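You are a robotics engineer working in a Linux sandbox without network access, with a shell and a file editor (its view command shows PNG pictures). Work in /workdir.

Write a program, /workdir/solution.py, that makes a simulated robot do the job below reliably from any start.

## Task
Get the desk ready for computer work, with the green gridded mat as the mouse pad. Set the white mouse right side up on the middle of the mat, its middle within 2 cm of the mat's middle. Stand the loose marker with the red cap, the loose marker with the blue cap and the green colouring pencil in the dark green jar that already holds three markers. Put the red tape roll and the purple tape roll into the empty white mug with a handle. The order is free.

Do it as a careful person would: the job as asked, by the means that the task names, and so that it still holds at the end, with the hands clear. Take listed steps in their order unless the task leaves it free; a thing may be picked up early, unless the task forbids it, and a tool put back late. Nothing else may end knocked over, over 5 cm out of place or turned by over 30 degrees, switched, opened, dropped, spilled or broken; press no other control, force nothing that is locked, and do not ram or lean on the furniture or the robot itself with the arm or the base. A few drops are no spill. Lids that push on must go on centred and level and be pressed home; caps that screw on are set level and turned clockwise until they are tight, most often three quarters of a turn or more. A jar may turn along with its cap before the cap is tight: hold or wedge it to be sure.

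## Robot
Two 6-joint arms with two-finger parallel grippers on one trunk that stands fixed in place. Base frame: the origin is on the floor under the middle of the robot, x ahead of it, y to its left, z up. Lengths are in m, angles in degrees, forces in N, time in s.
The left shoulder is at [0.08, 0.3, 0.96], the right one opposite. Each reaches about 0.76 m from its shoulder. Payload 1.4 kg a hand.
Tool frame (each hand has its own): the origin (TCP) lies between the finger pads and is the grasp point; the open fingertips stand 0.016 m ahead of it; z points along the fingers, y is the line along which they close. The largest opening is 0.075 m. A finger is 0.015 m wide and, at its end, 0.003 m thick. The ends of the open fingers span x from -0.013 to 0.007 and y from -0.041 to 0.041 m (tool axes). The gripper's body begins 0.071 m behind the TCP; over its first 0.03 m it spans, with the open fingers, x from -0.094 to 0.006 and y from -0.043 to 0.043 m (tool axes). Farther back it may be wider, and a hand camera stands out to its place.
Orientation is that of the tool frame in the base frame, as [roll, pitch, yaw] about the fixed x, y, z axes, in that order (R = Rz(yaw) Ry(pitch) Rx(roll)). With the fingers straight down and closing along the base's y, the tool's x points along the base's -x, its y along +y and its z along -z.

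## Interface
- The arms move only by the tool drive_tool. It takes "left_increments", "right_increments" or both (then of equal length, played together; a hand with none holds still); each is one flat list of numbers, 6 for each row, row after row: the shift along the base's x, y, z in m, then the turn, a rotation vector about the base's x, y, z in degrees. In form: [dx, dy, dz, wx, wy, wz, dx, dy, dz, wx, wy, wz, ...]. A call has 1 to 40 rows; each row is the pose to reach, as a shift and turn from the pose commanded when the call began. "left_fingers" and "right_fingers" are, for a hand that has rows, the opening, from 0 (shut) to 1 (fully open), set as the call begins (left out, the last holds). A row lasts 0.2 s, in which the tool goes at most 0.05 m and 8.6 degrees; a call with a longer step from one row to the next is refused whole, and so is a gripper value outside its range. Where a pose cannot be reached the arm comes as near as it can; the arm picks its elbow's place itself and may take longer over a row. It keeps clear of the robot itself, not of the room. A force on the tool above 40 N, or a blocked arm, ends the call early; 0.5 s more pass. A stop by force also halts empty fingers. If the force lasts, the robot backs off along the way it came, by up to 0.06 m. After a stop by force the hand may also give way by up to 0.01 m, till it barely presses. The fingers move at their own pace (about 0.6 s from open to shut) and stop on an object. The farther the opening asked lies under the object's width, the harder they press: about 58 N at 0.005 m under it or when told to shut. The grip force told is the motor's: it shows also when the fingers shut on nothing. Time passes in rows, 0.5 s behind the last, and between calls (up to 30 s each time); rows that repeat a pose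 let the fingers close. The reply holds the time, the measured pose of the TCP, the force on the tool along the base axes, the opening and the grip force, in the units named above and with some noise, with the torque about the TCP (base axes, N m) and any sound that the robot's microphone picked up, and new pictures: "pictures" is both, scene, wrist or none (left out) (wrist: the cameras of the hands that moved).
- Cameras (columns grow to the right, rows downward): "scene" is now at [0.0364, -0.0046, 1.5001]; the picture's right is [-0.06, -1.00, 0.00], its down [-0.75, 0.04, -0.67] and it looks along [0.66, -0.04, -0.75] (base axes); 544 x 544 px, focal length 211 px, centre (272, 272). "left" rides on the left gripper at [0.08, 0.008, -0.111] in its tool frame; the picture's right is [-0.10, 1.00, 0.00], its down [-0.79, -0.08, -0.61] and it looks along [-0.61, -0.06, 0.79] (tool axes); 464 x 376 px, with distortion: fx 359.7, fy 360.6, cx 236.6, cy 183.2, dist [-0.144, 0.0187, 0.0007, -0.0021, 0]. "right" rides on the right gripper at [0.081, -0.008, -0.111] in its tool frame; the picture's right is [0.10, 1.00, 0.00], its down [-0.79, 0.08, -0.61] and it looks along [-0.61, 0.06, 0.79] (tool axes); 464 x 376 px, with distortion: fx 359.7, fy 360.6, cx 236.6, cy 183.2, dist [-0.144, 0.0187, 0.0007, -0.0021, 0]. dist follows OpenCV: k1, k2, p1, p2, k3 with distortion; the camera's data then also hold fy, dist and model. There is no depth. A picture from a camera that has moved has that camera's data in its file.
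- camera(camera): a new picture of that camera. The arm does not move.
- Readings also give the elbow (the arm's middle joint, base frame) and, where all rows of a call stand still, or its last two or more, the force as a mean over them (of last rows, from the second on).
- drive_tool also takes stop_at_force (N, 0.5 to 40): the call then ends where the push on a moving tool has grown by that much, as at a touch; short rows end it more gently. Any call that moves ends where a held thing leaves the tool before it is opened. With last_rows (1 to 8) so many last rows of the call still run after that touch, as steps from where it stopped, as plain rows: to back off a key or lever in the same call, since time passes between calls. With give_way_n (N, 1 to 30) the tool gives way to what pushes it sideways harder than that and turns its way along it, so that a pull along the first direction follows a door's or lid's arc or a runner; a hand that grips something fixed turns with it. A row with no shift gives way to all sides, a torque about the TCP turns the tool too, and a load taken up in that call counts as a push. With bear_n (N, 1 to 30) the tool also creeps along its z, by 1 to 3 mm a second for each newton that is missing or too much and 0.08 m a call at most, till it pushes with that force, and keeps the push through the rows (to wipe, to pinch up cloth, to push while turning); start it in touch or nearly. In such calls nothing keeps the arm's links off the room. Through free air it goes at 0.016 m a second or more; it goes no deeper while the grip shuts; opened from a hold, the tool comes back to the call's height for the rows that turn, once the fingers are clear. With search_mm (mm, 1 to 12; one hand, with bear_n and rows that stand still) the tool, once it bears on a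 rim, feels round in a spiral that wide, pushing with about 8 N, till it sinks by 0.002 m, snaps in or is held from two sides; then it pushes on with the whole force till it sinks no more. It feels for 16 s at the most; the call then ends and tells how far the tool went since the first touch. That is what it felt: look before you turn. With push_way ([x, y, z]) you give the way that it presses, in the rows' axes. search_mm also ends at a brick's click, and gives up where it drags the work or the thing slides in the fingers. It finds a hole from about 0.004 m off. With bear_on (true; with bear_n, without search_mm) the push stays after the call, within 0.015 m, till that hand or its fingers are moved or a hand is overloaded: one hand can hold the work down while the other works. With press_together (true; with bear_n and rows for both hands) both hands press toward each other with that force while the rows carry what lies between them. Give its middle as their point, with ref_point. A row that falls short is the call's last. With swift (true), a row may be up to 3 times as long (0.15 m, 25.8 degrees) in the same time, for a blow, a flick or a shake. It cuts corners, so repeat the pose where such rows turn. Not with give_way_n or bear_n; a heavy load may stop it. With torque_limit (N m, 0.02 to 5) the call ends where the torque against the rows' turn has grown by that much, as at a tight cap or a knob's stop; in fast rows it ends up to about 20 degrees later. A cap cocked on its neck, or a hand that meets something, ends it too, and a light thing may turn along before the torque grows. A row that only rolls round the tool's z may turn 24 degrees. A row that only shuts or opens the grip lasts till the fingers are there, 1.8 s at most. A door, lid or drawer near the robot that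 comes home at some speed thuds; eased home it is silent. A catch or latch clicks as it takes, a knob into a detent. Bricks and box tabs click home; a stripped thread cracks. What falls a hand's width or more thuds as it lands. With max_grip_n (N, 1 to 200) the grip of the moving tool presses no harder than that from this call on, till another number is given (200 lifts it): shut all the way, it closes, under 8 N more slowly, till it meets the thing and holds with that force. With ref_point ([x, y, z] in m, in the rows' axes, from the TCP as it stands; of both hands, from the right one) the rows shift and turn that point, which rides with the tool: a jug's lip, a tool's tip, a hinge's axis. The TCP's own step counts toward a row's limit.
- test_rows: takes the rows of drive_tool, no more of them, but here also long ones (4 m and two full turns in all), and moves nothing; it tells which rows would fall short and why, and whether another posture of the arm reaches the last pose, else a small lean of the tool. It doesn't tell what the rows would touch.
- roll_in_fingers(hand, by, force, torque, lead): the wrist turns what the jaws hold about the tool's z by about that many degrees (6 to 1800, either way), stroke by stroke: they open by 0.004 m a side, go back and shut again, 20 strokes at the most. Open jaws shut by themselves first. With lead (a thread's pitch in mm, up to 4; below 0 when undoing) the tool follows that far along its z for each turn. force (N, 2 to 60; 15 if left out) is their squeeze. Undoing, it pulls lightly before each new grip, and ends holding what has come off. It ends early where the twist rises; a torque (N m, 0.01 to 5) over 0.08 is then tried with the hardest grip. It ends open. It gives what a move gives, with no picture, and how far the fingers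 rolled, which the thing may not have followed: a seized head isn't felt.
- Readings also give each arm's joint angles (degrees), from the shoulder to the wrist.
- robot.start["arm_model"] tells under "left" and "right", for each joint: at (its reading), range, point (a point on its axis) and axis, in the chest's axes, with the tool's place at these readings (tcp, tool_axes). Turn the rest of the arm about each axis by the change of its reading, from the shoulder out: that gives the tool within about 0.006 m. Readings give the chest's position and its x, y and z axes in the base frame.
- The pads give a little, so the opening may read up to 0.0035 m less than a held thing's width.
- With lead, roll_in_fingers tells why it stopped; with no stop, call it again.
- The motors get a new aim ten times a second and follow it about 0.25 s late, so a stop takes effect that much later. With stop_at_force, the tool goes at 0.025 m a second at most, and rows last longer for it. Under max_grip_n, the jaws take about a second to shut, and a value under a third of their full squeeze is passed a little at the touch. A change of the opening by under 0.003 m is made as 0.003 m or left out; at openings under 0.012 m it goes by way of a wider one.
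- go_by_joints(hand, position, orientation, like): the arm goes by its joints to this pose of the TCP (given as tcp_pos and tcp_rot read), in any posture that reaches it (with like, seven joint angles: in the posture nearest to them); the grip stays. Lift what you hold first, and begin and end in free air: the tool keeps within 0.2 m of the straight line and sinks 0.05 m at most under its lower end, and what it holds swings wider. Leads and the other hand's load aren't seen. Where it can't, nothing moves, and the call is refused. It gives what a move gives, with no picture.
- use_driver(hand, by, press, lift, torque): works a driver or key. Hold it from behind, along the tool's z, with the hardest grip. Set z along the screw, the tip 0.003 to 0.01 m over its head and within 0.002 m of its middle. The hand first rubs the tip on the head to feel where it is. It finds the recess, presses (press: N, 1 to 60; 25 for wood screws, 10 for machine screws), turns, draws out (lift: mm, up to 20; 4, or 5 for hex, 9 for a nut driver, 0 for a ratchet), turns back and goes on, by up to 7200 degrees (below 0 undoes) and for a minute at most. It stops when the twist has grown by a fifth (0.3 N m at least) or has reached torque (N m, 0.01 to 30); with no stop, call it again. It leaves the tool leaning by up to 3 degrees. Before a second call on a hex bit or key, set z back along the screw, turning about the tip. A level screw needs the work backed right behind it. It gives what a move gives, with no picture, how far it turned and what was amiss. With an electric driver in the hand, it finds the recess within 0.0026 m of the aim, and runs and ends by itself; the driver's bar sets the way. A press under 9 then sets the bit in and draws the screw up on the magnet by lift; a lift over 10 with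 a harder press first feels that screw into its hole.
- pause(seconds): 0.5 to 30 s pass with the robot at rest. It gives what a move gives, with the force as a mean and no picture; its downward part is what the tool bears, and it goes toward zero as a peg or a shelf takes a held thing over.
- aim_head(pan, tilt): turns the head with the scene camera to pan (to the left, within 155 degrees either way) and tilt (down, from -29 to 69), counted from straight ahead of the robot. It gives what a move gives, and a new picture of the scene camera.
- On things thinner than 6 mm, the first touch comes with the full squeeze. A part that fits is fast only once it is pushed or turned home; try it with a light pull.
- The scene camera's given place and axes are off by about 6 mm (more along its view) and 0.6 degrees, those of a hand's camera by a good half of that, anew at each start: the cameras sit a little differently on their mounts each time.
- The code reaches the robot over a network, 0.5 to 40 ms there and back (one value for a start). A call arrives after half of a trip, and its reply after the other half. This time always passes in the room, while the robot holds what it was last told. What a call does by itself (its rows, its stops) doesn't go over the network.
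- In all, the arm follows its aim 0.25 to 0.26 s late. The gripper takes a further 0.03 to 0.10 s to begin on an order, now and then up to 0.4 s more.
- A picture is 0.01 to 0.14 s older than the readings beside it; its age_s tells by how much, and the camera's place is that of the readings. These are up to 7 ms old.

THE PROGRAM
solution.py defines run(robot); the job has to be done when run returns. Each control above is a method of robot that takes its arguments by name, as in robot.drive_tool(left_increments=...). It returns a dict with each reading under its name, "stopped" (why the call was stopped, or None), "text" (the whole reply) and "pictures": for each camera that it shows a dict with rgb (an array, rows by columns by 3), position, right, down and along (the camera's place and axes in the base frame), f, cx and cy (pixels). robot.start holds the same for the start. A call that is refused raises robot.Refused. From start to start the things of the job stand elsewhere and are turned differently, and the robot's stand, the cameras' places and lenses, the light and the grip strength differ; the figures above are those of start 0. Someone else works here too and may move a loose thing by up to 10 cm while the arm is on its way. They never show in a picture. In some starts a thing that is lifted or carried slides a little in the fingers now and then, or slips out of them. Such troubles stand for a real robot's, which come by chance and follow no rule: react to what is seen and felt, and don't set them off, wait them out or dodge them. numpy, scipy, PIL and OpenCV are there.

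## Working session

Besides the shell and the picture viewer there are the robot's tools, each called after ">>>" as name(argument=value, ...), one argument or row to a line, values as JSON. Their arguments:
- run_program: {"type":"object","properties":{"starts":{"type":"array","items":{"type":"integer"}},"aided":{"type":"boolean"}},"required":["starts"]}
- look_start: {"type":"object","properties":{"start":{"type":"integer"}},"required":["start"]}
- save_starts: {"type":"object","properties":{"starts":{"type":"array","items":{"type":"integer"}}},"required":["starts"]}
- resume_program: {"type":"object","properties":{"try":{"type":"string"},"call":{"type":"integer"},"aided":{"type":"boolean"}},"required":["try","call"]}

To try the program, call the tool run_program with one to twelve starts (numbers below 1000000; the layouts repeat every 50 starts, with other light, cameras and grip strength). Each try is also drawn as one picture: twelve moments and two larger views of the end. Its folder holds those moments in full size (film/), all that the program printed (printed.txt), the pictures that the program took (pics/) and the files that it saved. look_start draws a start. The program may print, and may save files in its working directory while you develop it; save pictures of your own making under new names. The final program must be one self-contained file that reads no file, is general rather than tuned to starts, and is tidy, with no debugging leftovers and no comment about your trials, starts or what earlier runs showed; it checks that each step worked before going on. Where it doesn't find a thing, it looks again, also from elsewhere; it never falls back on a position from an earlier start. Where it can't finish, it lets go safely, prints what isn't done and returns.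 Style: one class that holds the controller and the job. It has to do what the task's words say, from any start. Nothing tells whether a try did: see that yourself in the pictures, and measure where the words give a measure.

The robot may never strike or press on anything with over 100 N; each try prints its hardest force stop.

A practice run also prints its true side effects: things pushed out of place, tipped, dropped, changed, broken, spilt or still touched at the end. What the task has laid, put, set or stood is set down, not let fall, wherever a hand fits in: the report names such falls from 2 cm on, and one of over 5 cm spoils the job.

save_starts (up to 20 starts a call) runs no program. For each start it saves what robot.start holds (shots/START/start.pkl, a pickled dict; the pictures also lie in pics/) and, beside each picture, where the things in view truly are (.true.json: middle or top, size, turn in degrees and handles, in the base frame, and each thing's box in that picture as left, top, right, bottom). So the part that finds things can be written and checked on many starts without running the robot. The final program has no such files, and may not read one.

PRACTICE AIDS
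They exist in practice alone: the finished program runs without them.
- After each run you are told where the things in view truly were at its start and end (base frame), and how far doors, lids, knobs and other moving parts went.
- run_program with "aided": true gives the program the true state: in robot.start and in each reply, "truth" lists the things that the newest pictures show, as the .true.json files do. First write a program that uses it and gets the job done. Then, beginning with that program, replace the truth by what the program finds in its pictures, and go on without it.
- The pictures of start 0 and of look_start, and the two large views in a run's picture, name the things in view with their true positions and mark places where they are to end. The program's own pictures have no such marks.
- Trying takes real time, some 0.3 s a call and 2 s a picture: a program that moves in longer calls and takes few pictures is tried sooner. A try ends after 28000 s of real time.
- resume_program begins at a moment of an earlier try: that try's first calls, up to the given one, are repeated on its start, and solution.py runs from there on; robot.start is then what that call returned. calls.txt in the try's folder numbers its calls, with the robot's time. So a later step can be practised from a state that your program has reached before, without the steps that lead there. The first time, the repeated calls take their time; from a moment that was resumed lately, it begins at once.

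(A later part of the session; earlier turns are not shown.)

```bash
cd /workdir; cat src/n_job_calibration.py; cat src/c_space.py
```

```text
    # ---- calibration

    def calibrate(self):
        for arm in self.arms:
            self.travel(arm, [self.folded(arm, arm.sign * self.joints(arm)[0])])
        self.calibrate_head()
        self.survey(self.loose)
        for arm in self.arms:
            if not any(self.calibrate_arm(arm, seed) for seed in range(3)):
                raise RuntimeError(f"the {arm.hand} hand's camera cannot make out the mat's grid")

    def calibrate_head(self):
        for offset in np.radians([0, 45, -45, 90, -90]):
            mat = find_mat(self.head_view(self.bearing + offset, np.radians(50)))
            if mat is not None:
                break
            self.park_both()
        else:
            raise RuntimeError("the mat is nowhere to be seen")
        self.bearing = heading(mat)
        self.park_both()
        views = [self.head_view(self.bearing + pan, tilt)
                 for pan, tilt in np.radians([[0, 68], [40, 55], [-40, 55], [-25, 30], [25, 30], [0, 28]])]
        found = find_mat(views[0])
        self.mat, self.head_error = fit_mat(views, mat if found is None else found)
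        head = views[-1]
        before_desk = np.arctan2(head.place[2] - DESK, length((self.mat - head.place)[:2]) - 0.22)
        self.tilt = before_desk - np.arctan(head.centre[1] / head.focus[1])

    def calibration_poses(self, arm, solids, seed):
        """Postures from which the hand camera sees the mat, chosen to tell the most about the arm."""
        middle = at_height(self.mat, MAT_TOP)
        lean, side, roll, distance, dx, dy = np.random.default_rng(seed).uniform(
            [-0.3, -0.7, -2.0, 0.2, -0.04, -0.04], [1.0, 0.7, 2.0, 0.34, 0.04, 0.04], (6000, 6)).T
        axes = tool_axes(heading(middle - arm.base), lean, side, roll)
        look = axes @ unit([-0.45, 0, 0.89])
        places = middle + np.c_[dx, dy, 0 * dx] - look * distance[:, None] - axes @ arm.eye
        q = inverse(arm, places, axes)
        q = q[(joint_room(arm, q) > 0.08) & (places[:, 2] > DESK + 0.13) & (look[:, 2] < -0.6)
              & (places[:, 2] + (axes @ arm.eye)[:, 2] > DESK + 0.2) & (length((places - middle)[:, :2]) < 0.14)]
        q = q[clearance(arm, q, solids, FULL_OPENING, NO_LOAD) > 0.02]
        place, axes = eye_pose(arm, q, 0 * ERROR_SPREAD)
        slopes = []
        for error in np.diag(ERROR_SPREAD):
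            moved, turned = eye_pose(arm, q, error)
            slopes.append(np.c_[(moved - place) / 0.001, turn_vector(turned @ axes.transpose(0, 2, 1)) / 0.003])
        slopes = np.stack(slopes, -1)
        gains = slopes.transpose(0, 2, 1) @ slopes
        known, chosen = np.eye(len(ERROR_SPREAD)), []
        for _ in range(8):
            chosen.append(np.argmax(np.linalg.slogdet(known + gains)[1]))
            known = known + gains[chosen[-1]]
            gains[length(q - q[chosen[-1]]) < 0.3] = 0
        return sorted(q[chosen], key=lambda joints: joints[5])

    def calibrate_arm(self, arm, seed):
        """Measure the arm's errors over the mat; False if the pictures do not bear them out."""
        solids = [changed(solid, radius=solid.radius + 0.02, top=solid.top + 0.02) for solid in self.solids()]
        sightings, views, postures = [], [], []
        for q in self.calibration_poses(arm, solids, seed):
            if not self.attempt(self.move, arm, q, solids):
                continue
            views.append(self.hand_view(arm))
            postures.append(self.joints(arm))
            seen = pose_from_grid(views[-1], self.mat)
            if seen is not None:
                sightings.append((postures[-1], *seen))
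                arm.error = fit_arm(arm, sightings)
        self.park(arm)
        if self.follow_mat(self.overview()) or len(sightings) < 6:
            arm.error = 0 * ERROR_SPREAD
            return False
        arm.error = fit_arm(arm, sightings, eye_shift(arm, np.mean([view.rgb for view in views], 0)))
        arm.tone = desk_tone([from_hand(view, arm, q) for view, q in zip(views, postures)], self.mat,
                             finger_mask(arm, FULL_OPENING))
        return (length(arm_misfit(arm, sightings, arm.error)[:, :3]) < 0.003).sum() >= 6

# ---------------------------------------------------------------- free space

def post(place, radius, height):
    """An upright cylinder on the desk."""
    return block(place, 0.0, (0.0, 0.0), height, radius)


def block(place, yaw, half, height, radius=0.0):
    """An upright box on the desk, its corners rounded by radius."""
    return Record(place=at_height(place, 0.0), axes=about("z", yaw), half=np.array(half), radius=radius,
                  top=DESK + height)


# The robot's own mounting plate, shoulders and neck.
OWN_BODY = [block((0.038, 0.0), 0.0, (0.118, 0.41), 0.148, 0.006), post((0.06, 0.3), 0.05, 0.25),
            post((0.06, -0.3), 0.05, 0.25), post((0.0, 0.0), 0.04, 0.8)]


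def distance_to(solid, points):
    if hasattr(solid, "spheres"):
        return np.min([length(points - ball[:3]) - ball[3] for ball in solid.spheres], 0)
    beyond = np.abs((points - solid.place) @ solid.axes[:, :2]) - solid.half
    aside = length(np.maximum(beyond, 0)) + np.minimum(beyond.max(-1), 0) - solid.radius
    above = points[..., 2] - solid.top
    return np.hypot(np.maximum(aside, 0), np.maximum(above, 0)) + np.minimum(np.maximum(aside, above), 0)


def finger_points(opening, levels):
    """Points on the four long edges of both fingers, in the tool frame."""
    flare, thickness = (np.interp(-levels, -FINGER_PROFILE[:, 0], FINGER_PROFILE[:, k]) for k in (1, 2))
    return np.concatenate([np.c_[x + 0 * levels, side * (opening / 2 + y * thickness), levels]
                           for x, y in ((FINGER_BACK, 0), (FINGER_BACK, 1), (flare, 0), (flare, 0.8))
                           for side in (1, -1)])


def arm_spheres(arm, q, opening, load):
    """Centres and radii of spheres that cover forearm and hand, and after those the fingers and a load."""
    wide = max(0.026, opening / 2 + 0.012)
    balls = [[x, y, -0.069, 0.021] for x in (-0.079, -0.044, -0.007) for y in (-wide, wide)]
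    balls += [[-0.044, 0, z, 0.036] for z in (-0.09, -0.13, -0.17)]
    balls += [[0.087, arm.eye[1], -0.12, 0.018], [0.055, arm.eye[1], -0.12, 0.011], [0.025, 0, -0.12, 0.012]]
    fingers = finger_points(opening, FINGER_PROFILE[[0, 2, 4, 6], 0])
    balls = np.r_[balls, np.c_[fingers, np.tile([0.0, 0.002, 0.003, 0.004], 8)], load]
    place, axes = true_pose(arm, q)
    centres = place[..., None, :] + balls[:, :3] @ np.swapaxes(axes, -1, -2)
    wrist = place + axes @ arm.wrist
    out, lift, lean = level(arm.sign * q[..., 0]), q[..., 1:2], np.pi - q[..., 1:4].sum(-1, keepdims=True)
    knuckle = wrist - arm.links[3] * (out * np.sin(lean) - UP * np.cos(lean))
    motor = wrist + 0.06 * (out * np.cos(lean) + UP * np.sin(lean))
    elbow = arm.base + out * (arm.links[0] + arm.links[1] * np.sin(lift)) + UP * arm.links[1] * np.cos(lift)
    links = np.stack([motor] + [knuckle + share * (elbow - knuckle) for share in (0, 0.33, 0.67, 1)], -2)
    return np.concatenate([links, centres], -2), np.r_[0.045, 0.052, 0.045, 0.045, 0.06, balls[:, 3]]


def clearance(arm, q, solids, opening, load, touching=False):
    """Least gap from the arm and its load to the solids and the desk, which fingers and load may be touching."""
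    reachable = joint_room(arm, q) > 0
    centres, radii = arm_spheres(arm, q[reachable], opening, load)
    gaps = centres[..., 2] - DESK
    gaps[..., BODY_SPHERES:] += touching
    for solid in solids:
        gaps = np.minimum(gaps, distance_to(solid, centres))
    result = np.full(reachable.shape, -1.0)
    result[reachable] = (gaps - radii).min(-1)
    return result


def stroke_costs(arm, places, axes, solids, opening, load):
    """Joints along strokes (tool places, one orientation each) and how cramped each stroke is."""
    q = joints_for(arm, places, np.broadcast_to(axes[:, None], places.shape + (3,)))
    room = joint_room(arm, q).min(1)
    gap = np.full(len(q), -1.0)
    gap[room > 0.025] = clearance(arm, q[room > 0.025], solids, opening, load, True).min(1)
    cost = 3 * ramp(room, 0.2, 0.025) ** 2 + 6 * ramp(gap, 0.018, 0.0) ** 2 + 2000 * np.maximum(-gap, 0)
    return q, np.where(gap > -0.004, cost, np.inf)


def straight(arm, start, start_axes, goal, goal_axes, step):
    """Joint waypoints along a straight line of the tool."""
    swing = turn_vector(goal_axes @ start_axes.T)
    count = int(np.ceil(max(length(goal - start), 0.25 * length(swing), 1e-6) / step))
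    share = np.arange(1, count + 1)[:, None] / count
    return joints_for(arm, start + share * (goal - start), turn(share * swing) @ start_axes)


def find_path(arm, start, goal, solids, margin):
    """Short joint waypoints to the goal that keep a margin, or None."""
    inside = np.clip(start, arm.limits[:, 0] + 1e-3, arm.limits[:, 1] - 1e-3)
    inside[2] = max(inside[2], arm.crook + np.radians(10.1))
    ends = np.array([inside, goal])
    end_places, end_gaps = true_pose(arm, ends)[0], clearance(arm, ends, solids, arm.opening, arm.load)

    def free(routes):
        q = np.concatenate([np.linspace(routes[:, k], routes[:, k + 1], 14, axis=1)
                            for k in range(routes.shape[1] - 1)], 1)
        away = length(true_pose(arm, q)[0][:, :, None] - end_places)
        needed = np.minimum((end_gaps - 0.003 + 7 * margin * away).min(-1), margin)
        return (clearance(arm, q, solids, arm.opening, arm.load) >= needed).all(1)

    if free(np.linspace(*ends, 3)[None])[0]:
        return [goal]
    random = np.random.default_rng(0)
    for spread in (0.05, 0.1, 0.2, 0.3, 0.45, 0.6):
        shares = np.sort(random.uniform(-0.1, 1.1, (150, 2, 1)), 1)
        vias = inside + shares * (goal - inside) + spread * random.normal(size=(150, 2, 6))
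        vias[..., 1] -= spread * random.uniform(0, 1, (150, 1))
        routes = np.concatenate([np.broadcast_to(inside, (150, 1, 6)), vias, np.broadcast_to(goal, (150, 1, 6))], 1)
        routes = routes[(joint_room(arm, vias) > 0.03).all(1)]
        routes = routes[free(routes)] if len(routes) else routes
        if len(routes):
            return list(routes[np.argmin(length(np.diff(routes, axis=1) * [2, 3, 2, 1, 1, 0.5]).sum(1)), 1:])
    return None
```

```bash
cd /workdir; cat src/e_finding.py
```

```text
# ---------------------------------------------------------------- finding things

def desk_tone(views, mat, free):
    """Logarithm of the desk's colour round the mat, which serves as a camera's grey card."""
    local = combinations(np.arange(-0.17, 0.17, 0.004), np.arange(-0.14, 0.14, 0.004))
    beyond = (np.abs(local) - MAT_HALF).max(1)
    ring = at_height(mat, DESK) + at_height(local[(beyond > 0.008) & (beyond < 0.035)], 0.0) @ about("z", mat[2]).T
    pixels = np.concatenate([sample(np.dstack([view.rgb, free]), project(view, ring)) for view in views])
    return np.log(np.median(pixels[pixels[:, 3] > 0.99, :3], 0) + 6)


def painted(view, tone, free):
    """The view with a map for each colour that matters; free marks the pixels to go by."""
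    logs = np.log(blur(view.rgb, 0.6) + 6)
    r, g, b = np.moveaxis(logs - tone + [0.16, 0.0, -0.09], -1, 0)
    warm, cool, light = r - g, b - g, (r + g + b) / 3
    glinting_red = (ramp(warm + cool, 0.17, 0.25) * ramp(warm, 0.15, 0.21) * ramp(cool, 0.14, 0.08)
                    * ramp(light, 0.0, 0.15))
    colours = dict(
        red=np.maximum(ramp(warm, 0.3, 0.55) * ramp(cool, -0.4, -0.25) * ramp(cool, 0.3, 0.18) * ramp(r, -1.6, -1.1),
                       glinting_red),
        blue=ramp(cool - warm, 0.25, 0.55) * ramp(warm, 0.05, -0.1) * ramp(cool, 0.05, 0.25),
        purple=ramp(cool, 0.06, 0.2) * ramp(warm, -0.05, 0.06),
        green=ramp(cool - 0.24 * warm, -0.18, -0.42) * ramp(warm, 0.15, 0.0),
        olive=ramp(cool, -0.17, -0.28) * ramp(warm, 0.25, 0.13) * ramp(warm, -0.6, -0.4) * ramp(light, 0.25, 0.0),
        white=ramp(np.abs(warm), 0.18, 0.08) * ramp(np.abs(cool), 0.24, 0.14) * ramp(light, -0.7, -0.2),
        dark=ramp(light, -0.8, -1.2),
        wood=ramp(np.abs(warm - 0.17), 0.13, 0.07) * ramp(np.abs(cool + 0.1), 0.15, 0.09) * ramp(light, -0.7, -0.4))
    return changed(view, logs=np.dstack([logs, free]).astype(np.float32),
                   colours={name: colour * free for name, colour in colours.items()})


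def covered(view, points, grow=2):
    """Pixels within the outline of these points."""
    mask = np.zeros(view.rgb.shape[:2], np.uint8)
    cv2.fillConvexPoly(mask, cv2.convexHull(np.clip(project(view, points), -2000, 2000).round().astype(np.int32)), 1)
    return cv2.dilate(mask, np.ones((2 * grow + 1, 2 * grow + 1))) > 0


def robot_mask(view, arms, postures):
    """Pixels of the head camera that the robot leaves free."""
    plate, pixels = OWN_BODY[0], combinations(*map(np.arange, view.rgb.shape[:2]))[:, ::-1]
    free = distance_to(plate, on_plane(view, pixels, plate.top)) > 0.001
    rays = unit(sight(view, pixels) @ view.axes.T)
    for arm, q in zip(arms, postures):
        for ball in whole_arm(arm, q, arm.opening, arm.load):
            away = ball[:3] - view.place
            free &= rays @ away < np.sqrt(max(away @ away - ball[3] ** 2, 0.0))
    return free.reshape(view.rgb.shape[:2]).astype(np.float32)


def can(thing, low, high, radius=None):
    """Points on two level circles round a thing, at these heights above the desk."""
    ring = (radius or thing.shape.radius) * level(np.arange(24) * np.pi / 12)
    return np.concatenate([at_height(thing.place, DESK + height) + ring for height in (low, high)])


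def without(view, mask):
    """The painted view with some pixels left out."""
    return changed(view, logs=view.logs * np.dstack([np.ones(mask.shape)] * 3 + [~mask]).astype(np.float32),
                   colours={name: colour * ~mask for name, colour in view.colours.items()})


def edges_of(shape, eye):
    """Edges of a shape seen from places in its own axes.

    Gives points and outward directions for each place, and for each point its part
    (each has its colour; FACE is no edge) and whether the background lies beyond it.
    """
    ring = level(np.arange(24) * np.pi / 12)
    if shape.kind == "pen":
        side = unit(np.cross([1.0, 0.0, 0.0], eye))[:, None]
        x, way, part = np.r_[shape.sides, shape.ends].T
        end = (np.arange(len(x)) >= len(shape.sides))[:, None]
        outward = np.where(end, np.outer(way, [1, 0, 0]), side * way[:, None])
        return np.outer(x, [1, 0, 0]) + outward * ~end, outward, part, np.ones(len(x))
    if shape.kind == "mouse":
        look = unit(eye / shape.dome)[:, None]
        across = unit(np.cross(look, [0.1, 0.0, 0.0]))
        outward = ring[:, :1] * across + ring[:, 1:2] * np.cross(look, across)
        return outward * shape.dome, outward / shape.dome, np.zeros(24, int), np.ones(24)
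    top = np.sign(eye[:, None, 2:]) * shape.height / 2 * UP
    behind = (eye @ ring.T < shape.radius)[..., None]
    across, rise = combinations(shape.across, shape.stations).T
    wall = level(heading(eye)[:, None] + np.outer(np.arccos(np.minimum(shape.radius / length(eye[:, :2]), 1)), across))
    points = np.concatenate([shape.radius * ring + np.where(behind, top, -top), shape.inner * ring + top,
                             shape.radius * wall + np.outer(rise, UP)], 1)
    flank = np.abs(across) == 1
    outward = np.concatenate([ring + 0 * top, -ring + 0 * top, wall * flank[:, None]], 1)
    part = np.r_[np.zeros(24, int), np.ones(24, int), np.where(flank, 0, FACE)]
    return points, outward, part, part == 0


def match(view, thing, places, axes, reach):
    """For each pose of a thing and each of its parts: the evidence for its edges, and the share of them in sight."""
    eye = apply(axes.transpose(0, 2, 1), view.place - places)
    points, outward, part, backed = edges_of(thing.shape, eye)
    rays = points - eye[:, None]
    outward = unit(outward - unit(rays) * (outward * unit(rays)).sum(-1, keepdims=True))
    pixel = length(rays)[..., None] / view.focus[0]
    inner, outer = (project(view, places[:, None] + (points + outward * way) @ axes.transpose(0, 2, 1))
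                    for way in (-np.minimum(np.maximum(reach, pixel), thing.shape.thin),
                                np.maximum(reach, 1.5 * pixel)))
    within, beyond = sample(view.logs, inner), sample(view.logs, outer)
    seen = np.minimum(within[..., 3], beyond[..., 3]) > 0.99
    edge = np.sqrt(np.minimum(length((within - beyond)[..., :3]), 1.5))
    brighter = (within - beyond)[..., :3].sum(-1) > 0
    parts = []
    for k, colour in enumerate(thing.colours):
        mine = part == k
        if colour in view.colours:
            inside, outside = (sample(view.colours[colour], pixels[:, mine]) for pixels in (inner, outer))
        else:
            inside, outside = 2.0 * brighter[:, mine] if colour == "brighter" else 1.0, 0.0
        gain = inside * (edge[:, mine] + 0.4 * backed[mine] + (k == FACE)) - 0.5 * outside * backed[mine]
        parts.append([(gain * seen[:, mine]).mean(1), seen[:, mine].mean(1)])
    return np.transpose(parts, (1, 2, 0))


def overall(scores):
    """One score from those of a thing's parts."""
    return np.exp(np.log(np.maximum(scores, 0.02)).mean(-1))


def best_pose(view, thing, starts, moves, in_sight, pull=0.0):
    """The thing at the pose that best explains the picture, with a score for which a share has to be in sight.

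    The search begins at starts (shifts and turns from its present pose) and goes on
    along the given moves, in ever smaller steps; pull favours poses near the present one.
    """
    random = np.random.default_rng(0)
    trials = starts
    for size in 0.6 ** np.arange(7):
        places, axes = thing.place + trials[:, :3], turn(trials[:, 3:]) @ thing.axes
        parts = [match(view, thing, places[k:k + 4000], axes[k:k + 4000], 0.003 * size)
                 for k in range(0, len(trials), 4000)]
        evidence, seen = np.concatenate(parts, 1)
        score = overall(evidence + UNSEEN * (1 - seen))
        order = np.argsort(pull * length(trials * [1, 1, 2, 0.05, 0.05, 0.05]) - score)[:max(3, int(40 * size))]
        trials = np.r_[trials[order],
                       trials[random.choice(order, 500)] + size * random.normal(size=(500, len(moves))) @ moves]
    k = order[0]
    return changed(thing, place=places[k], axes=axes[k], score=overall(evidence[k] / np.maximum(seen[k], in_sight)))


def sliding(shape):
    """Steps in which a thing may lie differently on the desk."""
    moves = np.diag([0.003, 0.003, 0, 0, 0, 0.003 / max(1.5 * shape.half[0], 1e-9)])
    return moves[[0, 1, 5] if shape.half[0] else [0, 1]]


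def search_desk(view, thing, desk):
    """The thing at its likeliest place on the desk."""
    shape, cell = thing.shape, 0.004
    ticks = [np.arange(-half, half, cell) for half in desk.half + shape.overhang]
    ground = at_height(desk.place + at_height(combinations(*ticks), 0.0) @ desk.axes.T, DESK + shape.height / 2)
    colour = sample(view.colours[thing.colours[0]], project(view, ground)).reshape(len(ticks[0]), -1)
    size = 0.5 * shape.radius / cell
    likely = (blur(colour, size) - 0.7 * blur(colour, 3 * size + 1)).ravel()
    yaws = {"pen": np.radians(np.arange(0, 360 if shape.anchor else 180, 4)),
            "mouse": np.radians(np.arange(0, 180, 15))}.get(shape.kind, np.zeros(1))
    cells, yaw = combinations(np.argsort(-likely)[:shape.tries], yaws).T
    starts = np.c_[ground[cells.astype(int)] - shape.anchor * level(yaw), np.outer(yaw, UP)]
    return best_pose(view, changed(thing, place=np.zeros(3), axes=np.eye(3)), starts, sliding(shape), 0.9)


def search_near(view, thing, moves, spread):
    """The thing at its likeliest pose within some steps of the present one."""
    starts = np.random.default_rng(0).uniform(-1, 1, (4000, len(moves))) * spread @ moves
    return best_pose(view, thing, np.r_[starts, starts[:500] / 3], moves, 0.3, 3.0)


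def convincing(found):
    """Whether a find scores high enough and is not the one that a closer look has refuted."""
    return found.score > found.shape.sure and (found.missed_at is None or length(found.place - found.missed_at) > 0.015)


def has_moved(view, thing, found):
    """Whether a find near a thing's known place explains the picture clearly better than that place does."""
    return (0.008 < length(found.place - thing.place) < 1.5 * FARTHEST_SHIFT
            and found.score > search_near(view, thing, sliding(thing.shape) / 3, 2).score + 0.12)


def colour_within(view, thing):
    """Area of a thing's colour in the mouth of the mug or above the jar, the jar's own green left out."""
    vessel = thing.vessel
    if vessel.shape is MUG:
        region = can(vessel, MUG.height, MUG.height, MUG.inner)
    else:
        region = can(vessel, JAR.height + 0.01, 2 * thing.shape.half[0] + 0.018, JAR.radius + 0.009)
    if thing.shape is PENCIL:
        view = without(view, covered(view, can(vessel, 0.0, JAR.height, JAR.radius + 0.004), 1))
    pixel = length(region.mean(0) - view.place) / view.focus[0]
    return (view.colours[thing.colours[0]][covered(view, region, 0)] > 0.7).sum() * pixel ** 2


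def is_in(thing, view):
    return view is not None and colour_within(view, thing) > 0.5e-4


def handle_yaw(view, mug):
    """Heading of the mug's handle."""
    yaws = np.radians(np.arange(0, 360, 5))
    out, up = np.array([[0.052, 0.062, 0.071, 0.072, 0.071, 0.062, 0.052],
                        [0.026, 0.028, 0.04, 0.052, 0.064, 0.076, 0.078]])
    points = at_height(mug.place, DESK) + level(yaws)[:, None] * out[:, None] + np.outer(up, UP)
    white = np.where(covered(view, can(mug, 0.0, MUG.height), 0), 0.6, view.colours["white"])
    return yaws[np.argmax(ndimage.gaussian_filter1d(sample(white, project(view, points)).mean(1), 1.0, mode="wrap"))]


def find_desk(view, mat, bearing):
    """The free part of the desk, and blocks for the wall and for what stands to either side."""
    cell = 0.004
    ahead, aside = np.arange(-0.4, 0.45, cell), np.arange(-0.55, 0.55, cell)
    local = at_height(combinations(ahead, aside), 0.0).reshape(len(ahead), len(aside), 3)

    def plan(colour, yaw):
        return sample(view.colours[colour], project(view, at_height(mat, DESK) + local @ about("z", yaw).T))

    def steps(yaw):
        slope = ndimage.gaussian_filter1d(plan("wood", yaw)[:, np.abs(aside) < 0.32].mean(1), 1.0, order=1)
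        return slope * (ahead < -0.03), -slope * (ahead > 0.06)

    yaw = max(bearing + np.radians(np.arange(-45, 45, 0.5)), key=lambda yaw: sum(step.max() for step in steps(yaw)))
    front, back = (ahead[np.argmax(step)] for step in steps(yaw))
    rows = (ahead > front) & (ahead < back)
    logs = sample(view.logs, project(view, at_height(mat, DESK) + local[rows] @ about("z", yaw).T))[..., :3]
    seam = np.percentile(length(ndimage.gaussian_filter1d(logs, 0.8, axis=1, order=1)), 30, axis=0)
    wood = np.where(aside < -0.15, np.percentile(plan("wood", yaw)[rows], 80, axis=0), 1)
    unbroken = np.roll(np.minimum.accumulate(wood[::-1])[::-1], -3)
    right = aside[np.argmax(ndimage.uniform_filter1d(seam, 3) * unbroken * ramp(aside, -0.55, -0.15) ** 0.5
                            * (aside < -0.15))]

    def box(near, far, low, high, height):
        middle = at_height(mat, 0.0) + about("z", yaw) @ [(near + far) / 2, (low + high) / 2, 0]
        return block(middle, yaw, ((far - near) / 2, (high - low) / 2), height)

    def corner(colour, deep, wide, beyond):
        """Near right corner of the best patch of a colour that lies more than so far left of the mat."""
        picture = plan(colour, yaw)
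        n, m = int(deep / cell), int(wide / cell)
        kernel = np.zeros((n + 4, m + 2), np.float32)
        kernel[4:, 2:], kernel[4:, :2], kernel[:4, 2:] = 1 / (n * m), -0.2 / n, -0.08 / m
        fit = cv2.filter2D(picture, -1, kernel, anchor=(2, 4), borderType=cv2.BORDER_CONSTANT)
        fit *= np.outer((ahead > front) & (ahead < back - 0.8 * deep), (aside > beyond) & (aside < 0.42))
        i, j = np.unravel_index(np.argmax(fit), fit.shape)
        return (ahead[i] - cell / 2, aside[j] - cell / 2) if fit[i, j] > 0.4 else None

    furniture = [box(back + 0.02, back + 0.5, -1.0, 1.0, 1.0),
                 box(front - 0.05, back, right - 0.5, right - 0.045, 0.17)]
    stand = corner("dark", 0.17, 0.009, 0.1)
    keyboard = corner("white", 0.11, 0.09, stand[1] - 0.04 if stand else 0.1)
    if keyboard:
        furniture.append(box(keyboard[0], keyboard[0] + 0.125, keyboard[1], keyboard[1] + 0.4, 0.016))
    if stand:
        furniture.append(box(stand[0] - 0.014, back, stand[1] - 0.007, stand[1] + 0.3, 0.155))
    left = min([found[1] for found in (keyboard, stand) if found] + [0.35])
    return box(front + 0.008, back, right, left, 0.0), furniture
```

```bash
cd /workdir; cat src/o_job_looking.py
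```

```text
    # ---- looking

    def overview(self, pan=0.0, lower=0.0):
        """The desk as the head sees it: just above the picture's lower edge, where it is largest."""
        view = self.head_view(self.bearing + pan, self.tilt + lower)
        free = robot_mask(view, self.arms, [self.joints(arm) for arm in self.arms])
        return painted(view, desk_tone([view], self.mat, free), free)

    def close_view(self, arm):
        return painted(self.hand_view(arm), arm.tone, finger_mask(arm, self.width(arm)))

    def look_at(self, points, way, distance):
        """A close view of some points, from the nearer arm that gets there."""
        for arm in sorted(self.arms, key=lambda arm: length(points.mean(0) - arm.base)):
            q = viewpoint(arm, points, way, self.solids(), distance=distance)
            if q is not None:
                self.park(self.other(arm))
                self.move(arm, q, opening=FULL_OPENING)
                return self.close_view(arm)
        return self.overview()

    def follow_mat(self, view):
        """Note the mat's new place if it has been moved, and tell whether it has."""
        found = find_mat(view)
        mat = self.mat if found is None else fit_mat([view], found, 0.01)[0]
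        moved = length((mat - self.mat)[:2]) + 0.1 * abs(np.sin(mat[2] - self.mat[2])) > 0.006
        self.mat = mat if moved else self.mat
        return moved

    def search(self, view, thing):
        """The likeliest pose of a thing on the desk, the tall things that could be mistaken for it aside."""
        for tall in self.standing:
            if tall is not thing and tall.place is not None:
                view = without(view, covered(view, can(tall, 0.0, tall.shape.height + 0.04 * (tall is self.jar)), 1))
        found = search_desk(view, thing, self.desk)
        return changed(found, axes=about("z", handle_yaw(view, found))) if thing is self.mug else found

    def survey(self, things):
        """Look over the desk for these things and the tall ones, with the arms out of the way."""
        self.attempt(self.park_both)
        view = self.overview()
        self.follow_mat(view)
        if self.desk is None:
            self.desk, self.furniture = find_desk(view, self.mat, self.bearing)
        for thing in self.standing:
            found = self.search(view, thing)
            if convincing(found) and (thing.place is None or has_moved(view, thing, found)):
                thing.place, thing.axes = found.place, found.axes
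        for thing in things:
            found = self.search(view, thing)
            thing.place, thing.axes = (found.place, found.axes) if convincing(found) else (None, None)

    def further_views(self):
        """The desk from other turns of the head, and then part by part from the hands."""
        yield from (self.overview(pan, 0.2) for pan in (0.5, -0.5))
        corners = combinations((-0.06, 0.06), (-0.06, 0.06), (0.0,))
        for aside, ahead in ((0.7, -0.45), (0.7, 0.6), (0.0, 0.6), (0.0, -0.45), (-0.7, -0.45), (-0.7, 0.6)):
            middle = np.r_[self.desk.half * [ahead, aside], DESK]
            yield self.look_at(self.desk.place + (middle + corners) @ self.desk.axes.T, -UP, 0.3)

    def seek(self, thing):
        """Look for a thing from more and more places."""
        best = changed(thing, score=0.0)
        for view in self.further_views():
            best = max(best, self.search(view, thing), key=lambda found: found.score)
            if best.score > thing.shape.sure:
                break
        if best.score < 0.7 * thing.shape.sure:
            raise RuntimeError(f"the {thing.name} is nowhere to be seen")
        thing.place, thing.axes = best.place, best.axes

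    def measure(self, view, thing):
        """Correct the pose of a thing from a close view."""
        on_mat = (np.abs((thing.place - at_height(self.mat, 0.0)) @ about("z", self.mat[2]))[:2] < MAT_HALF).all()
        thing.place = at_height(thing.place, (MAT_TOP if on_mat else DESK) + thing.shape.height / 2)
        found = search_near(view, thing, sliding(thing.shape), 6 if thing.shape.half[0] else 18)
        if found.score < 0.6 * thing.shape.sure:
            thing.missed_at, thing.place = thing.place, None
            raise RuntimeError(f"the {thing.name} is not where it was seen")
        thing.place, thing.axes, thing.missed_at = found.place, found.axes, None

    def measure_hold(self, view, arm, thing):
        """Correct how a thing lies in the fingers; returns the view without it."""
        tool, axes = self.pose(arm)
        held = changed(thing, place=tool + axes @ arm.hold.place, axes=axes @ arm.hold.axes)
        swivel = 0.04 * axes[:, 1]
        moves = np.array([np.r_[0.002 * axes[:, 0], 0, 0, 0], np.r_[0.001 * axes[:, 2], 0, 0, 0],
                          np.r_[np.cross(swivel, held.place - tool - axes @ FINGER_TIP), swivel]])
        found = search_near(view, held, moves, 8)
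        if found.score > 0.4:
            held = found
            self.carry(arm, changed(arm.hold, place=(held.place - tool) @ axes, axes=axes.T @ held.axes))
        balls = load_of(thing.shape, held.place, held.axes)
        corners = balls[:, None, :3] + balls[:, None, 3:] * combinations(*[(-1, 1)] * 3)
        return without(view, covered(view, corners.reshape(-1, 3)))

    def inspect(self, vessel, swing=0.0):
        """Make sure of a vessel from close by, looking this far to the left; returns the view."""
        if vessel.place is None:
            self.seek(vessel)
        way = level(self.bearing + swing) * (0.35 if vessel is self.mug else 0.8 + 2 * abs(swing)) - UP
        view = self.look_at(can(vessel, 0.03, vessel.shape.height + 0.02)[::4], way, 0.28)
        self.measure(view, vessel)
        return view

    def shows_in_vessel(self, thing):
        return any(is_in(thing, self.inspect(thing.vessel, swing)) for swing in SWINGS)
```

```bash
cd /workdir; cat src/p_job_handling.py
```

```text
    # ---- planning

    def deliveries(self, arm, thing, hold):
        """The strokes that bring a held thing to where it belongs."""
        if thing.vessel is self.mug:
            floor = VESSEL_FLOOR + ROLL.height * sum(other.done for other in self.loose if other.vessel is self.mug)
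            return mug_strokes(arm, hold, self.mug, floor, self.solids(thing, self.mug))
        if thing.vessel is self.jar:
            return jar_strokes(arm, hold, self.jar, self.solids(thing, self.jar) + solids_of(self.jar)[:1])
        ahead = self.desk.axes[:, 0] * np.copysign(1, self.desk.axes[:, 0] @ thing.axes[:, 0])
        swings = np.radians(np.arange(-40, 41, 10))
        return lay_strokes(arm, hold, at_height(self.mat, MAT_TOP), heading(ahead) + swings, (swings / 0.3) ** 2,
                           self.solids(thing))

    def direct_grasp(self, arm, thing):
        """The best grasp after which the same hand can deliver the thing, or None."""
        options, tried = [], set()
        for grasp in grasps_of(arm, thing, self.solids(thing)):
            hold = hold_of(thing.shape, grasp)
            style = tuple(np.round(np.r_[hold.place[:2] / 0.01, hold.axes[0, 2] / 0.05]))
            if style not in tried:
                tried.add(style)
                stroke = cheapest(self.deliveries(arm, thing, hold))
                options += [changed(grasp, cost=grasp.cost + stroke.cost, relay=None)] if stroke else []
            if len(options) > 7 or len(tried) > 23:
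                break
        return min(options, key=lambda grasp: grasp.cost, default=None)

    def mat_strokes(self, arm, thing, hold, taker):
        """Ways to lay a held thing anywhere on the mat, and how awkward each leaves it for the taker."""
        x, y, yaws = combinations(np.linspace(-0.08, 0.08, 5), np.linspace(-0.06, 0.06, 5),
                                  np.arange(24) * np.pi / 12).T
        spots = at_height(self.mat, MAT_TOP) + at_height(np.c_[x, y], 0.0) @ about("z", self.mat[2]).T
        far = np.array([length((spots - each.base)[:, :2]) for each in (arm, taker)])
        askew = np.sin(yaws - heading(spots - taker.base)) * thing.shape.half[0]
        awkward = (30 * (ramp(far.max(0), 0.4, 1.4) + ramp(far.min(0), 0.3, -0.2)) + (askew / 0.03) ** 2
                   + 5 * np.hypot(x, y))
        return lay_strokes(arm, hold, spots, yaws, 0.0, self.solids(thing)), awkward

    def relay_stroke(self, arm, thing, hold, taker):
        """The best way to lay a held thing on the mat from where the taker can deliver it, or None."""
        strokes, awkward = self.mat_strokes(arm, thing, hold, taker)
        options = []
        for _ in range(4):
            stroke = cheapest(strokes, awkward)
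            if stroke is None or any(option.cost < stroke.cost + 7 for option in options):
                break
            onward = self.direct_grasp(taker, changed(thing, place=stroke.places[-1] + stroke.axes @ hold.place,
                                                      axes=stroke.axes @ hold.axes))
            options += [changed(stroke, cost=stroke.cost + onward.cost)] if onward else []
            unlike = length(strokes.places[:, -1] - stroke.places[-1]) + 0.1 * apart(strokes.axes, stroke.axes)
            awkward = awkward + 15 * ramp(unlike, 0.08, 0.0)
        return min(options, key=lambda stroke: stroke.cost, default=None)

    def relay_grasp(self, arm, thing, taker):
        """The best grasp to lay a thing on the mat for the taker, or None."""
        for grasp in grasps_of(arm, thing, self.solids(thing), near_end=False)[:24:8]:
            stroke = self.relay_stroke(arm, thing, hold_of(thing.shape, grasp), taker)
            if stroke:
                return changed(grasp, cost=grasp.cost + stroke.cost + 3, relay=taker)
        return None

    def plan(self, thing):
        """The best grasp on a thing; its relay is the arm that takes over on the mat, if one has to."""
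        options = [grasp for grasp in (self.direct_grasp(arm, thing) for arm in self.arms) if grasp]
        if thing.relays < 2 + thing.failures and not any(grasp.cost < 7 for grasp in options):
            options += filter(None, (self.relay_grasp(arm, thing, taker) for arm in self.arms for taker in self.arms))
        if not options:
            raise RuntimeError(f"there is no way to take hold of the {thing.name}")
        return min(options, key=lambda grasp: grasp.cost)

    # ---- handling

    def carry(self, arm, hold):
        arm.hold, arm.load = hold, load_of(hold.shape, hold.place, hold.axes) if hold else NO_LOAD

    def holds(self, arm):
        """Whether the fingers, shut on a thing, still have something between them."""
        return arm.hold is not None and self.width(arm) > 0.002

    def holds_well(self, arm):
        """Whether the fingers are as far apart as what they should hold."""
        return self.holds(arm) and arm.hold.shape.pinched[0] < self.width(arm) < arm.hold.shape.pinched[1]

    def check_hold(self, arm, thing):
        if not self.holds_well(arm):
            raise RuntimeError(f"the {thing.name} is not properly in the hand")

    def release(self, arm, opening):
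        self.grip(arm, opening)
        self.carry(arm, None)

    def reach_for(self, thing):
        """Hold a hand over a thing and see exactly how it lies; returns the grasp."""
        for _ in range(4):
            grasp = self.plan(thing)
            self.park(self.other(grasp.arm))
            self.move(grasp.arm, grasp.hover, opening=grasp.opening)
            before = changed(thing)
            self.measure(self.close_view(grasp.arm), thing)
            if length(thing.place - before.place + (thing.axes - before.axes) @ grasp.place) < 0.007:
                return grasp
        raise RuntimeError(f"the {thing.name} does not lie still")

    def pick(self, thing, grasp):
        arm, axes = grasp.arm, thing.axes @ grasp.axes
        hover, above, place = approach((thing.place + thing.axes @ grasp.place)[None], axes[None])[0]
        try:
            self.slide(arm, above, axes)
            self.settle(arm, self.slide(arm, place + 0.015 * UP, axes, step=0.01))
            self.slide(arm, place - 0.0015 * min(thing.failures, 2) * UP, axes, step=0.008)
            hold = hold_of(thing.shape, grasp)
            self.carry(arm, hold)
            self.grip(arm, 0.0)
            tool, turned = self.pose(arm)
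            hold.place[[0, 2]] = ((thing.place - tool) @ turned)[[0, 2]]
            self.carry(arm, hold)
            if self.holds_well(arm):
                thing.place, thing.missed_with, thing.brought = None, [], False
            else:
                thing.missed_with.append(axes)
                self.release(arm, grasp.opening)
        finally:
            self.slide(arm, above, axes, step=0.01)
            self.slide(arm, hover, axes)
        self.check_hold(arm, thing)

    def lay(self, arm, thing, stroke):
        """Set the held thing down on the mat and let go."""
        if stroke is None:
            raise RuntimeError(f"there is no room for the {thing.name} on the mat")
        hover, above, place = stroke.places
        self.move(arm, stroke.joints[0])
        if not self.holds(arm):
            raise RuntimeError(f"the {thing.name} has slipped out of the hand")
        try:
            self.settle(arm, self.slide(arm, above, stroke.axes))
            self.lower(arm, place - 0.002 * UP, stroke.axes)
            thing.place, thing.axes = place + stroke.axes @ arm.hold.place, stroke.axes @ arm.hold.axes
            self.release(arm, arm.hold.opening)
        finally:
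            self.slide(arm, above, stroke.axes, step=0.012)
            self.slide(arm, hover, stroke.axes)

    def watch(self, arm, stroke):
        """Bring the other hand to where its camera sees the jar and the held pen from the side, if it can."""
        watcher = self.other(arm)
        foot, way = pen_ends(arm.hold)
        pen = stroke.places[0] + (foot - np.outer([0.0, 0.06, 0.11], way)) @ stroke.axes.T
        side = stroke.axes[:, 1] * np.sign(stroke.axes[:, 1] @ (pen[0] - watcher.base))
        q = viewpoint(watcher, np.r_[pen, can(self.jar, 0.05, JAR.height)[::6]], side - 0.5 * UP,
                      self.solids() + [self.outline(arm)], [outline_of(arm, stroke.joints, arm.opening, NO_LOAD)], 0.28)
        watcher.watching = (q is not None and unit(pen[1] - eye_pose(watcher, q)[0]) @ side > 0.8
                            and self.attempt(self.move, watcher, q, opening=FULL_OPENING))
        if not watcher.watching:
            self.park(watcher)

    def view_of_vessel(self, arm, thing):
        """A close view of the vessel before which the hand stands, without that hand's fingers, or None."""
        if thing.vessel is self.mug:
            return self.close_view(arm)
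        if not self.other(arm).watching:
            return None
        view, (tool, axes) = self.close_view(self.other(arm)), self.pose(arm)
        return without(view, covered(view, tool + finger_points(arm.opening, FINGER_PROFILE[:, 0]) @ axes.T))

    def line_up(self, arm, thing, blocked):
        """Bring the held thing before its vessel and measure both; returns a stroke unlike the blocked ones."""
        stroke = None
        for _ in range(4):
            strokes = self.deliveries(arm, thing, arm.hold)
            extra = likeness(strokes.axes, blocked) + (15 * apart(strokes.axes, stroke.axes) if stroke else 0)
            last, stroke = stroke, cheapest(strokes, extra)
            if stroke is None:
                raise RuntimeError(f"the {thing.name} cannot be brought into the {thing.vessel.name}")
            if last and length(stroke.places - last.places).max() < 0.012 and apart(stroke.axes, last.axes) < 0.1:
                self.settle(arm, self.slide(arm, stroke.places[0], stroke.axes, step=0.01))
                return stroke
            if thing.vessel is self.jar:
                self.watch(arm, stroke)
            self.move(arm, stroke.joints[0])
            self.settle(arm, stroke.joints[0])
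            view = self.view_of_vessel(arm, thing)
            self.check_hold(arm, thing)
            if view is None:
                return stroke
            self.measure(self.measure_hold(view, arm, thing), thing.vessel)
        raise RuntimeError(f"the {thing.name} does not stay before the {thing.vessel.name}")

    def put_in(self, arm, thing):
        """Lower the held thing into its vessel and let go; where it sticks, try from another side."""
        thing.brought, blocked = True, []
        while arm.hold and len(blocked) < 3:
            stroke = self.line_up(arm, thing, blocked)
            way_out = list(stroke.places[-2::-1])
            try:
                self.slide(arm, stroke.places[-2], stroke.axes, step=0.008)
                if self.lower(arm, stroke.places[-1], stroke.axes) < 0.023 + 0.006 * len(blocked):
                    self.release(arm, thing.shape.released)
                    if thing.vessel is self.jar:
                        way_out = [stroke.places[-1] + 0.04 * unit(at_height(-stroke.axes[:, 2], 0.5))]
            finally:
                for place in way_out:
                    self.slide(arm, place, stroke.axes, step=0.012)
            blocked.append(stroke.axes)
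        if arm.hold:
            raise RuntimeError(f"the {thing.name} does not go into the {thing.vessel.name}")

    def put_away(self, thing):
        """Bring one thing to its place, or to the mat for another grasp."""
        for vessel in (self.jar, self.mug):
            if vessel.place is None and (vessel is thing.vessel or thing.failures):
                self.inspect(vessel, SWINGS[thing.failures % len(SWINGS)])
        if thing.place is None:
            thing.done = thing.brought and self.shows_in_vessel(thing)
            if thing.done:
                return
            self.seek(thing)
        grasp = self.reach_for(thing)
        arm = grasp.arm
        self.pick(thing, grasp)
        if grasp.relay:
            thing.relays += 1
            self.lay(arm, thing, self.relay_stroke(arm, thing, arm.hold, grasp.relay))
        elif thing.vessel:
            self.put_in(arm, thing)
            if not (is_in(thing, self.view_of_vessel(arm, thing)) or self.shows_in_vessel(thing)):
                raise RuntimeError(f"the {thing.name} is not to be seen in the {thing.vessel.name}")
            thing.done = True
        else:
            self.lay(arm, thing, cheapest(self.deliveries(arm, thing, arm.hold)))
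            self.measure(self.close_view(arm), thing)
            if length((thing.place - self.mat)[:2]) > 0.008:
                raise RuntimeError("the mouse is off the middle of the mat")
            thing.done = True

    def lay_aside(self, arm, thing):
        self.park(self.other(arm))
        self.lay(arm, thing, cheapest(*self.mat_strokes(arm, thing, arm.hold, arm)))

    def lay_below(self, arm):
        """Set the held thing down straight under the hand."""
        place, axes = self.pose(arm)
        bottom = place[2] + (arm.load[:, :3] @ axes[2] - arm.load[:, 3]).min()
        self.lower(arm, place - (bottom - DESK) * UP, axes)
        self.release(arm, arm.hold.opening)
        self.slide(arm, place, axes)

    def recover(self, thing):
        """Empty the hands after a step has failed."""
        for arm in self.arms:
            for _ in range(3):
                if self.holds(arm) and not self.attempt(self.lay_aside, arm, thing):
                    self.survey([])
            if self.holds(arm):
                self.lay_below(arm)
            elif arm.hold:
                self.release(arm, arm.hold.opening)

    # ---- the whole job

    def attempt(self, step, *arguments, **options):
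        """Run a step and tell whether it worked."""
        try:
            step(*arguments, **options)
            return True
        except (RuntimeError, ValueError, self.robot.Refused) as error:
            print(f"Trouble: {error}.")
            return False

    def pending(self):
        return [thing for thing in self.loose if not thing.done and thing.failures < 6]

    def check_result(self):
        """Take up again whatever is not in its place after all."""
        self.survey(self.loose)
        for thing in self.loose:
            if thing.done and thing.place is not None:
                thing.done = thing is self.mouse and length((thing.place - self.mat)[:2]) < 0.014
                thing.failures += not thing.done

    def tidy(self):
        self.calibrate()
        for vessel in (self.jar, self.mug):
            self.attempt(self.inspect, vessel)
        while self.pending():
            thing = min(self.pending(), key=lambda thing: thing.failures // 3)
            self.survey(self.pending())
            if not self.attempt(self.put_away, thing):
                thing.failures += 1
                self.recover(thing)
            if not self.pending():
                self.check_result()

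    def work(self):
        self.attempt(self.tidy)
        self.attempt(self.park_both)
        left = [thing.name for thing in self.loose if not thing.done]
        print("Not done: " + ", ".join(left) + "." if left else "The desk is ready.")


def run(robot):
    DeskJob(robot).work()
```

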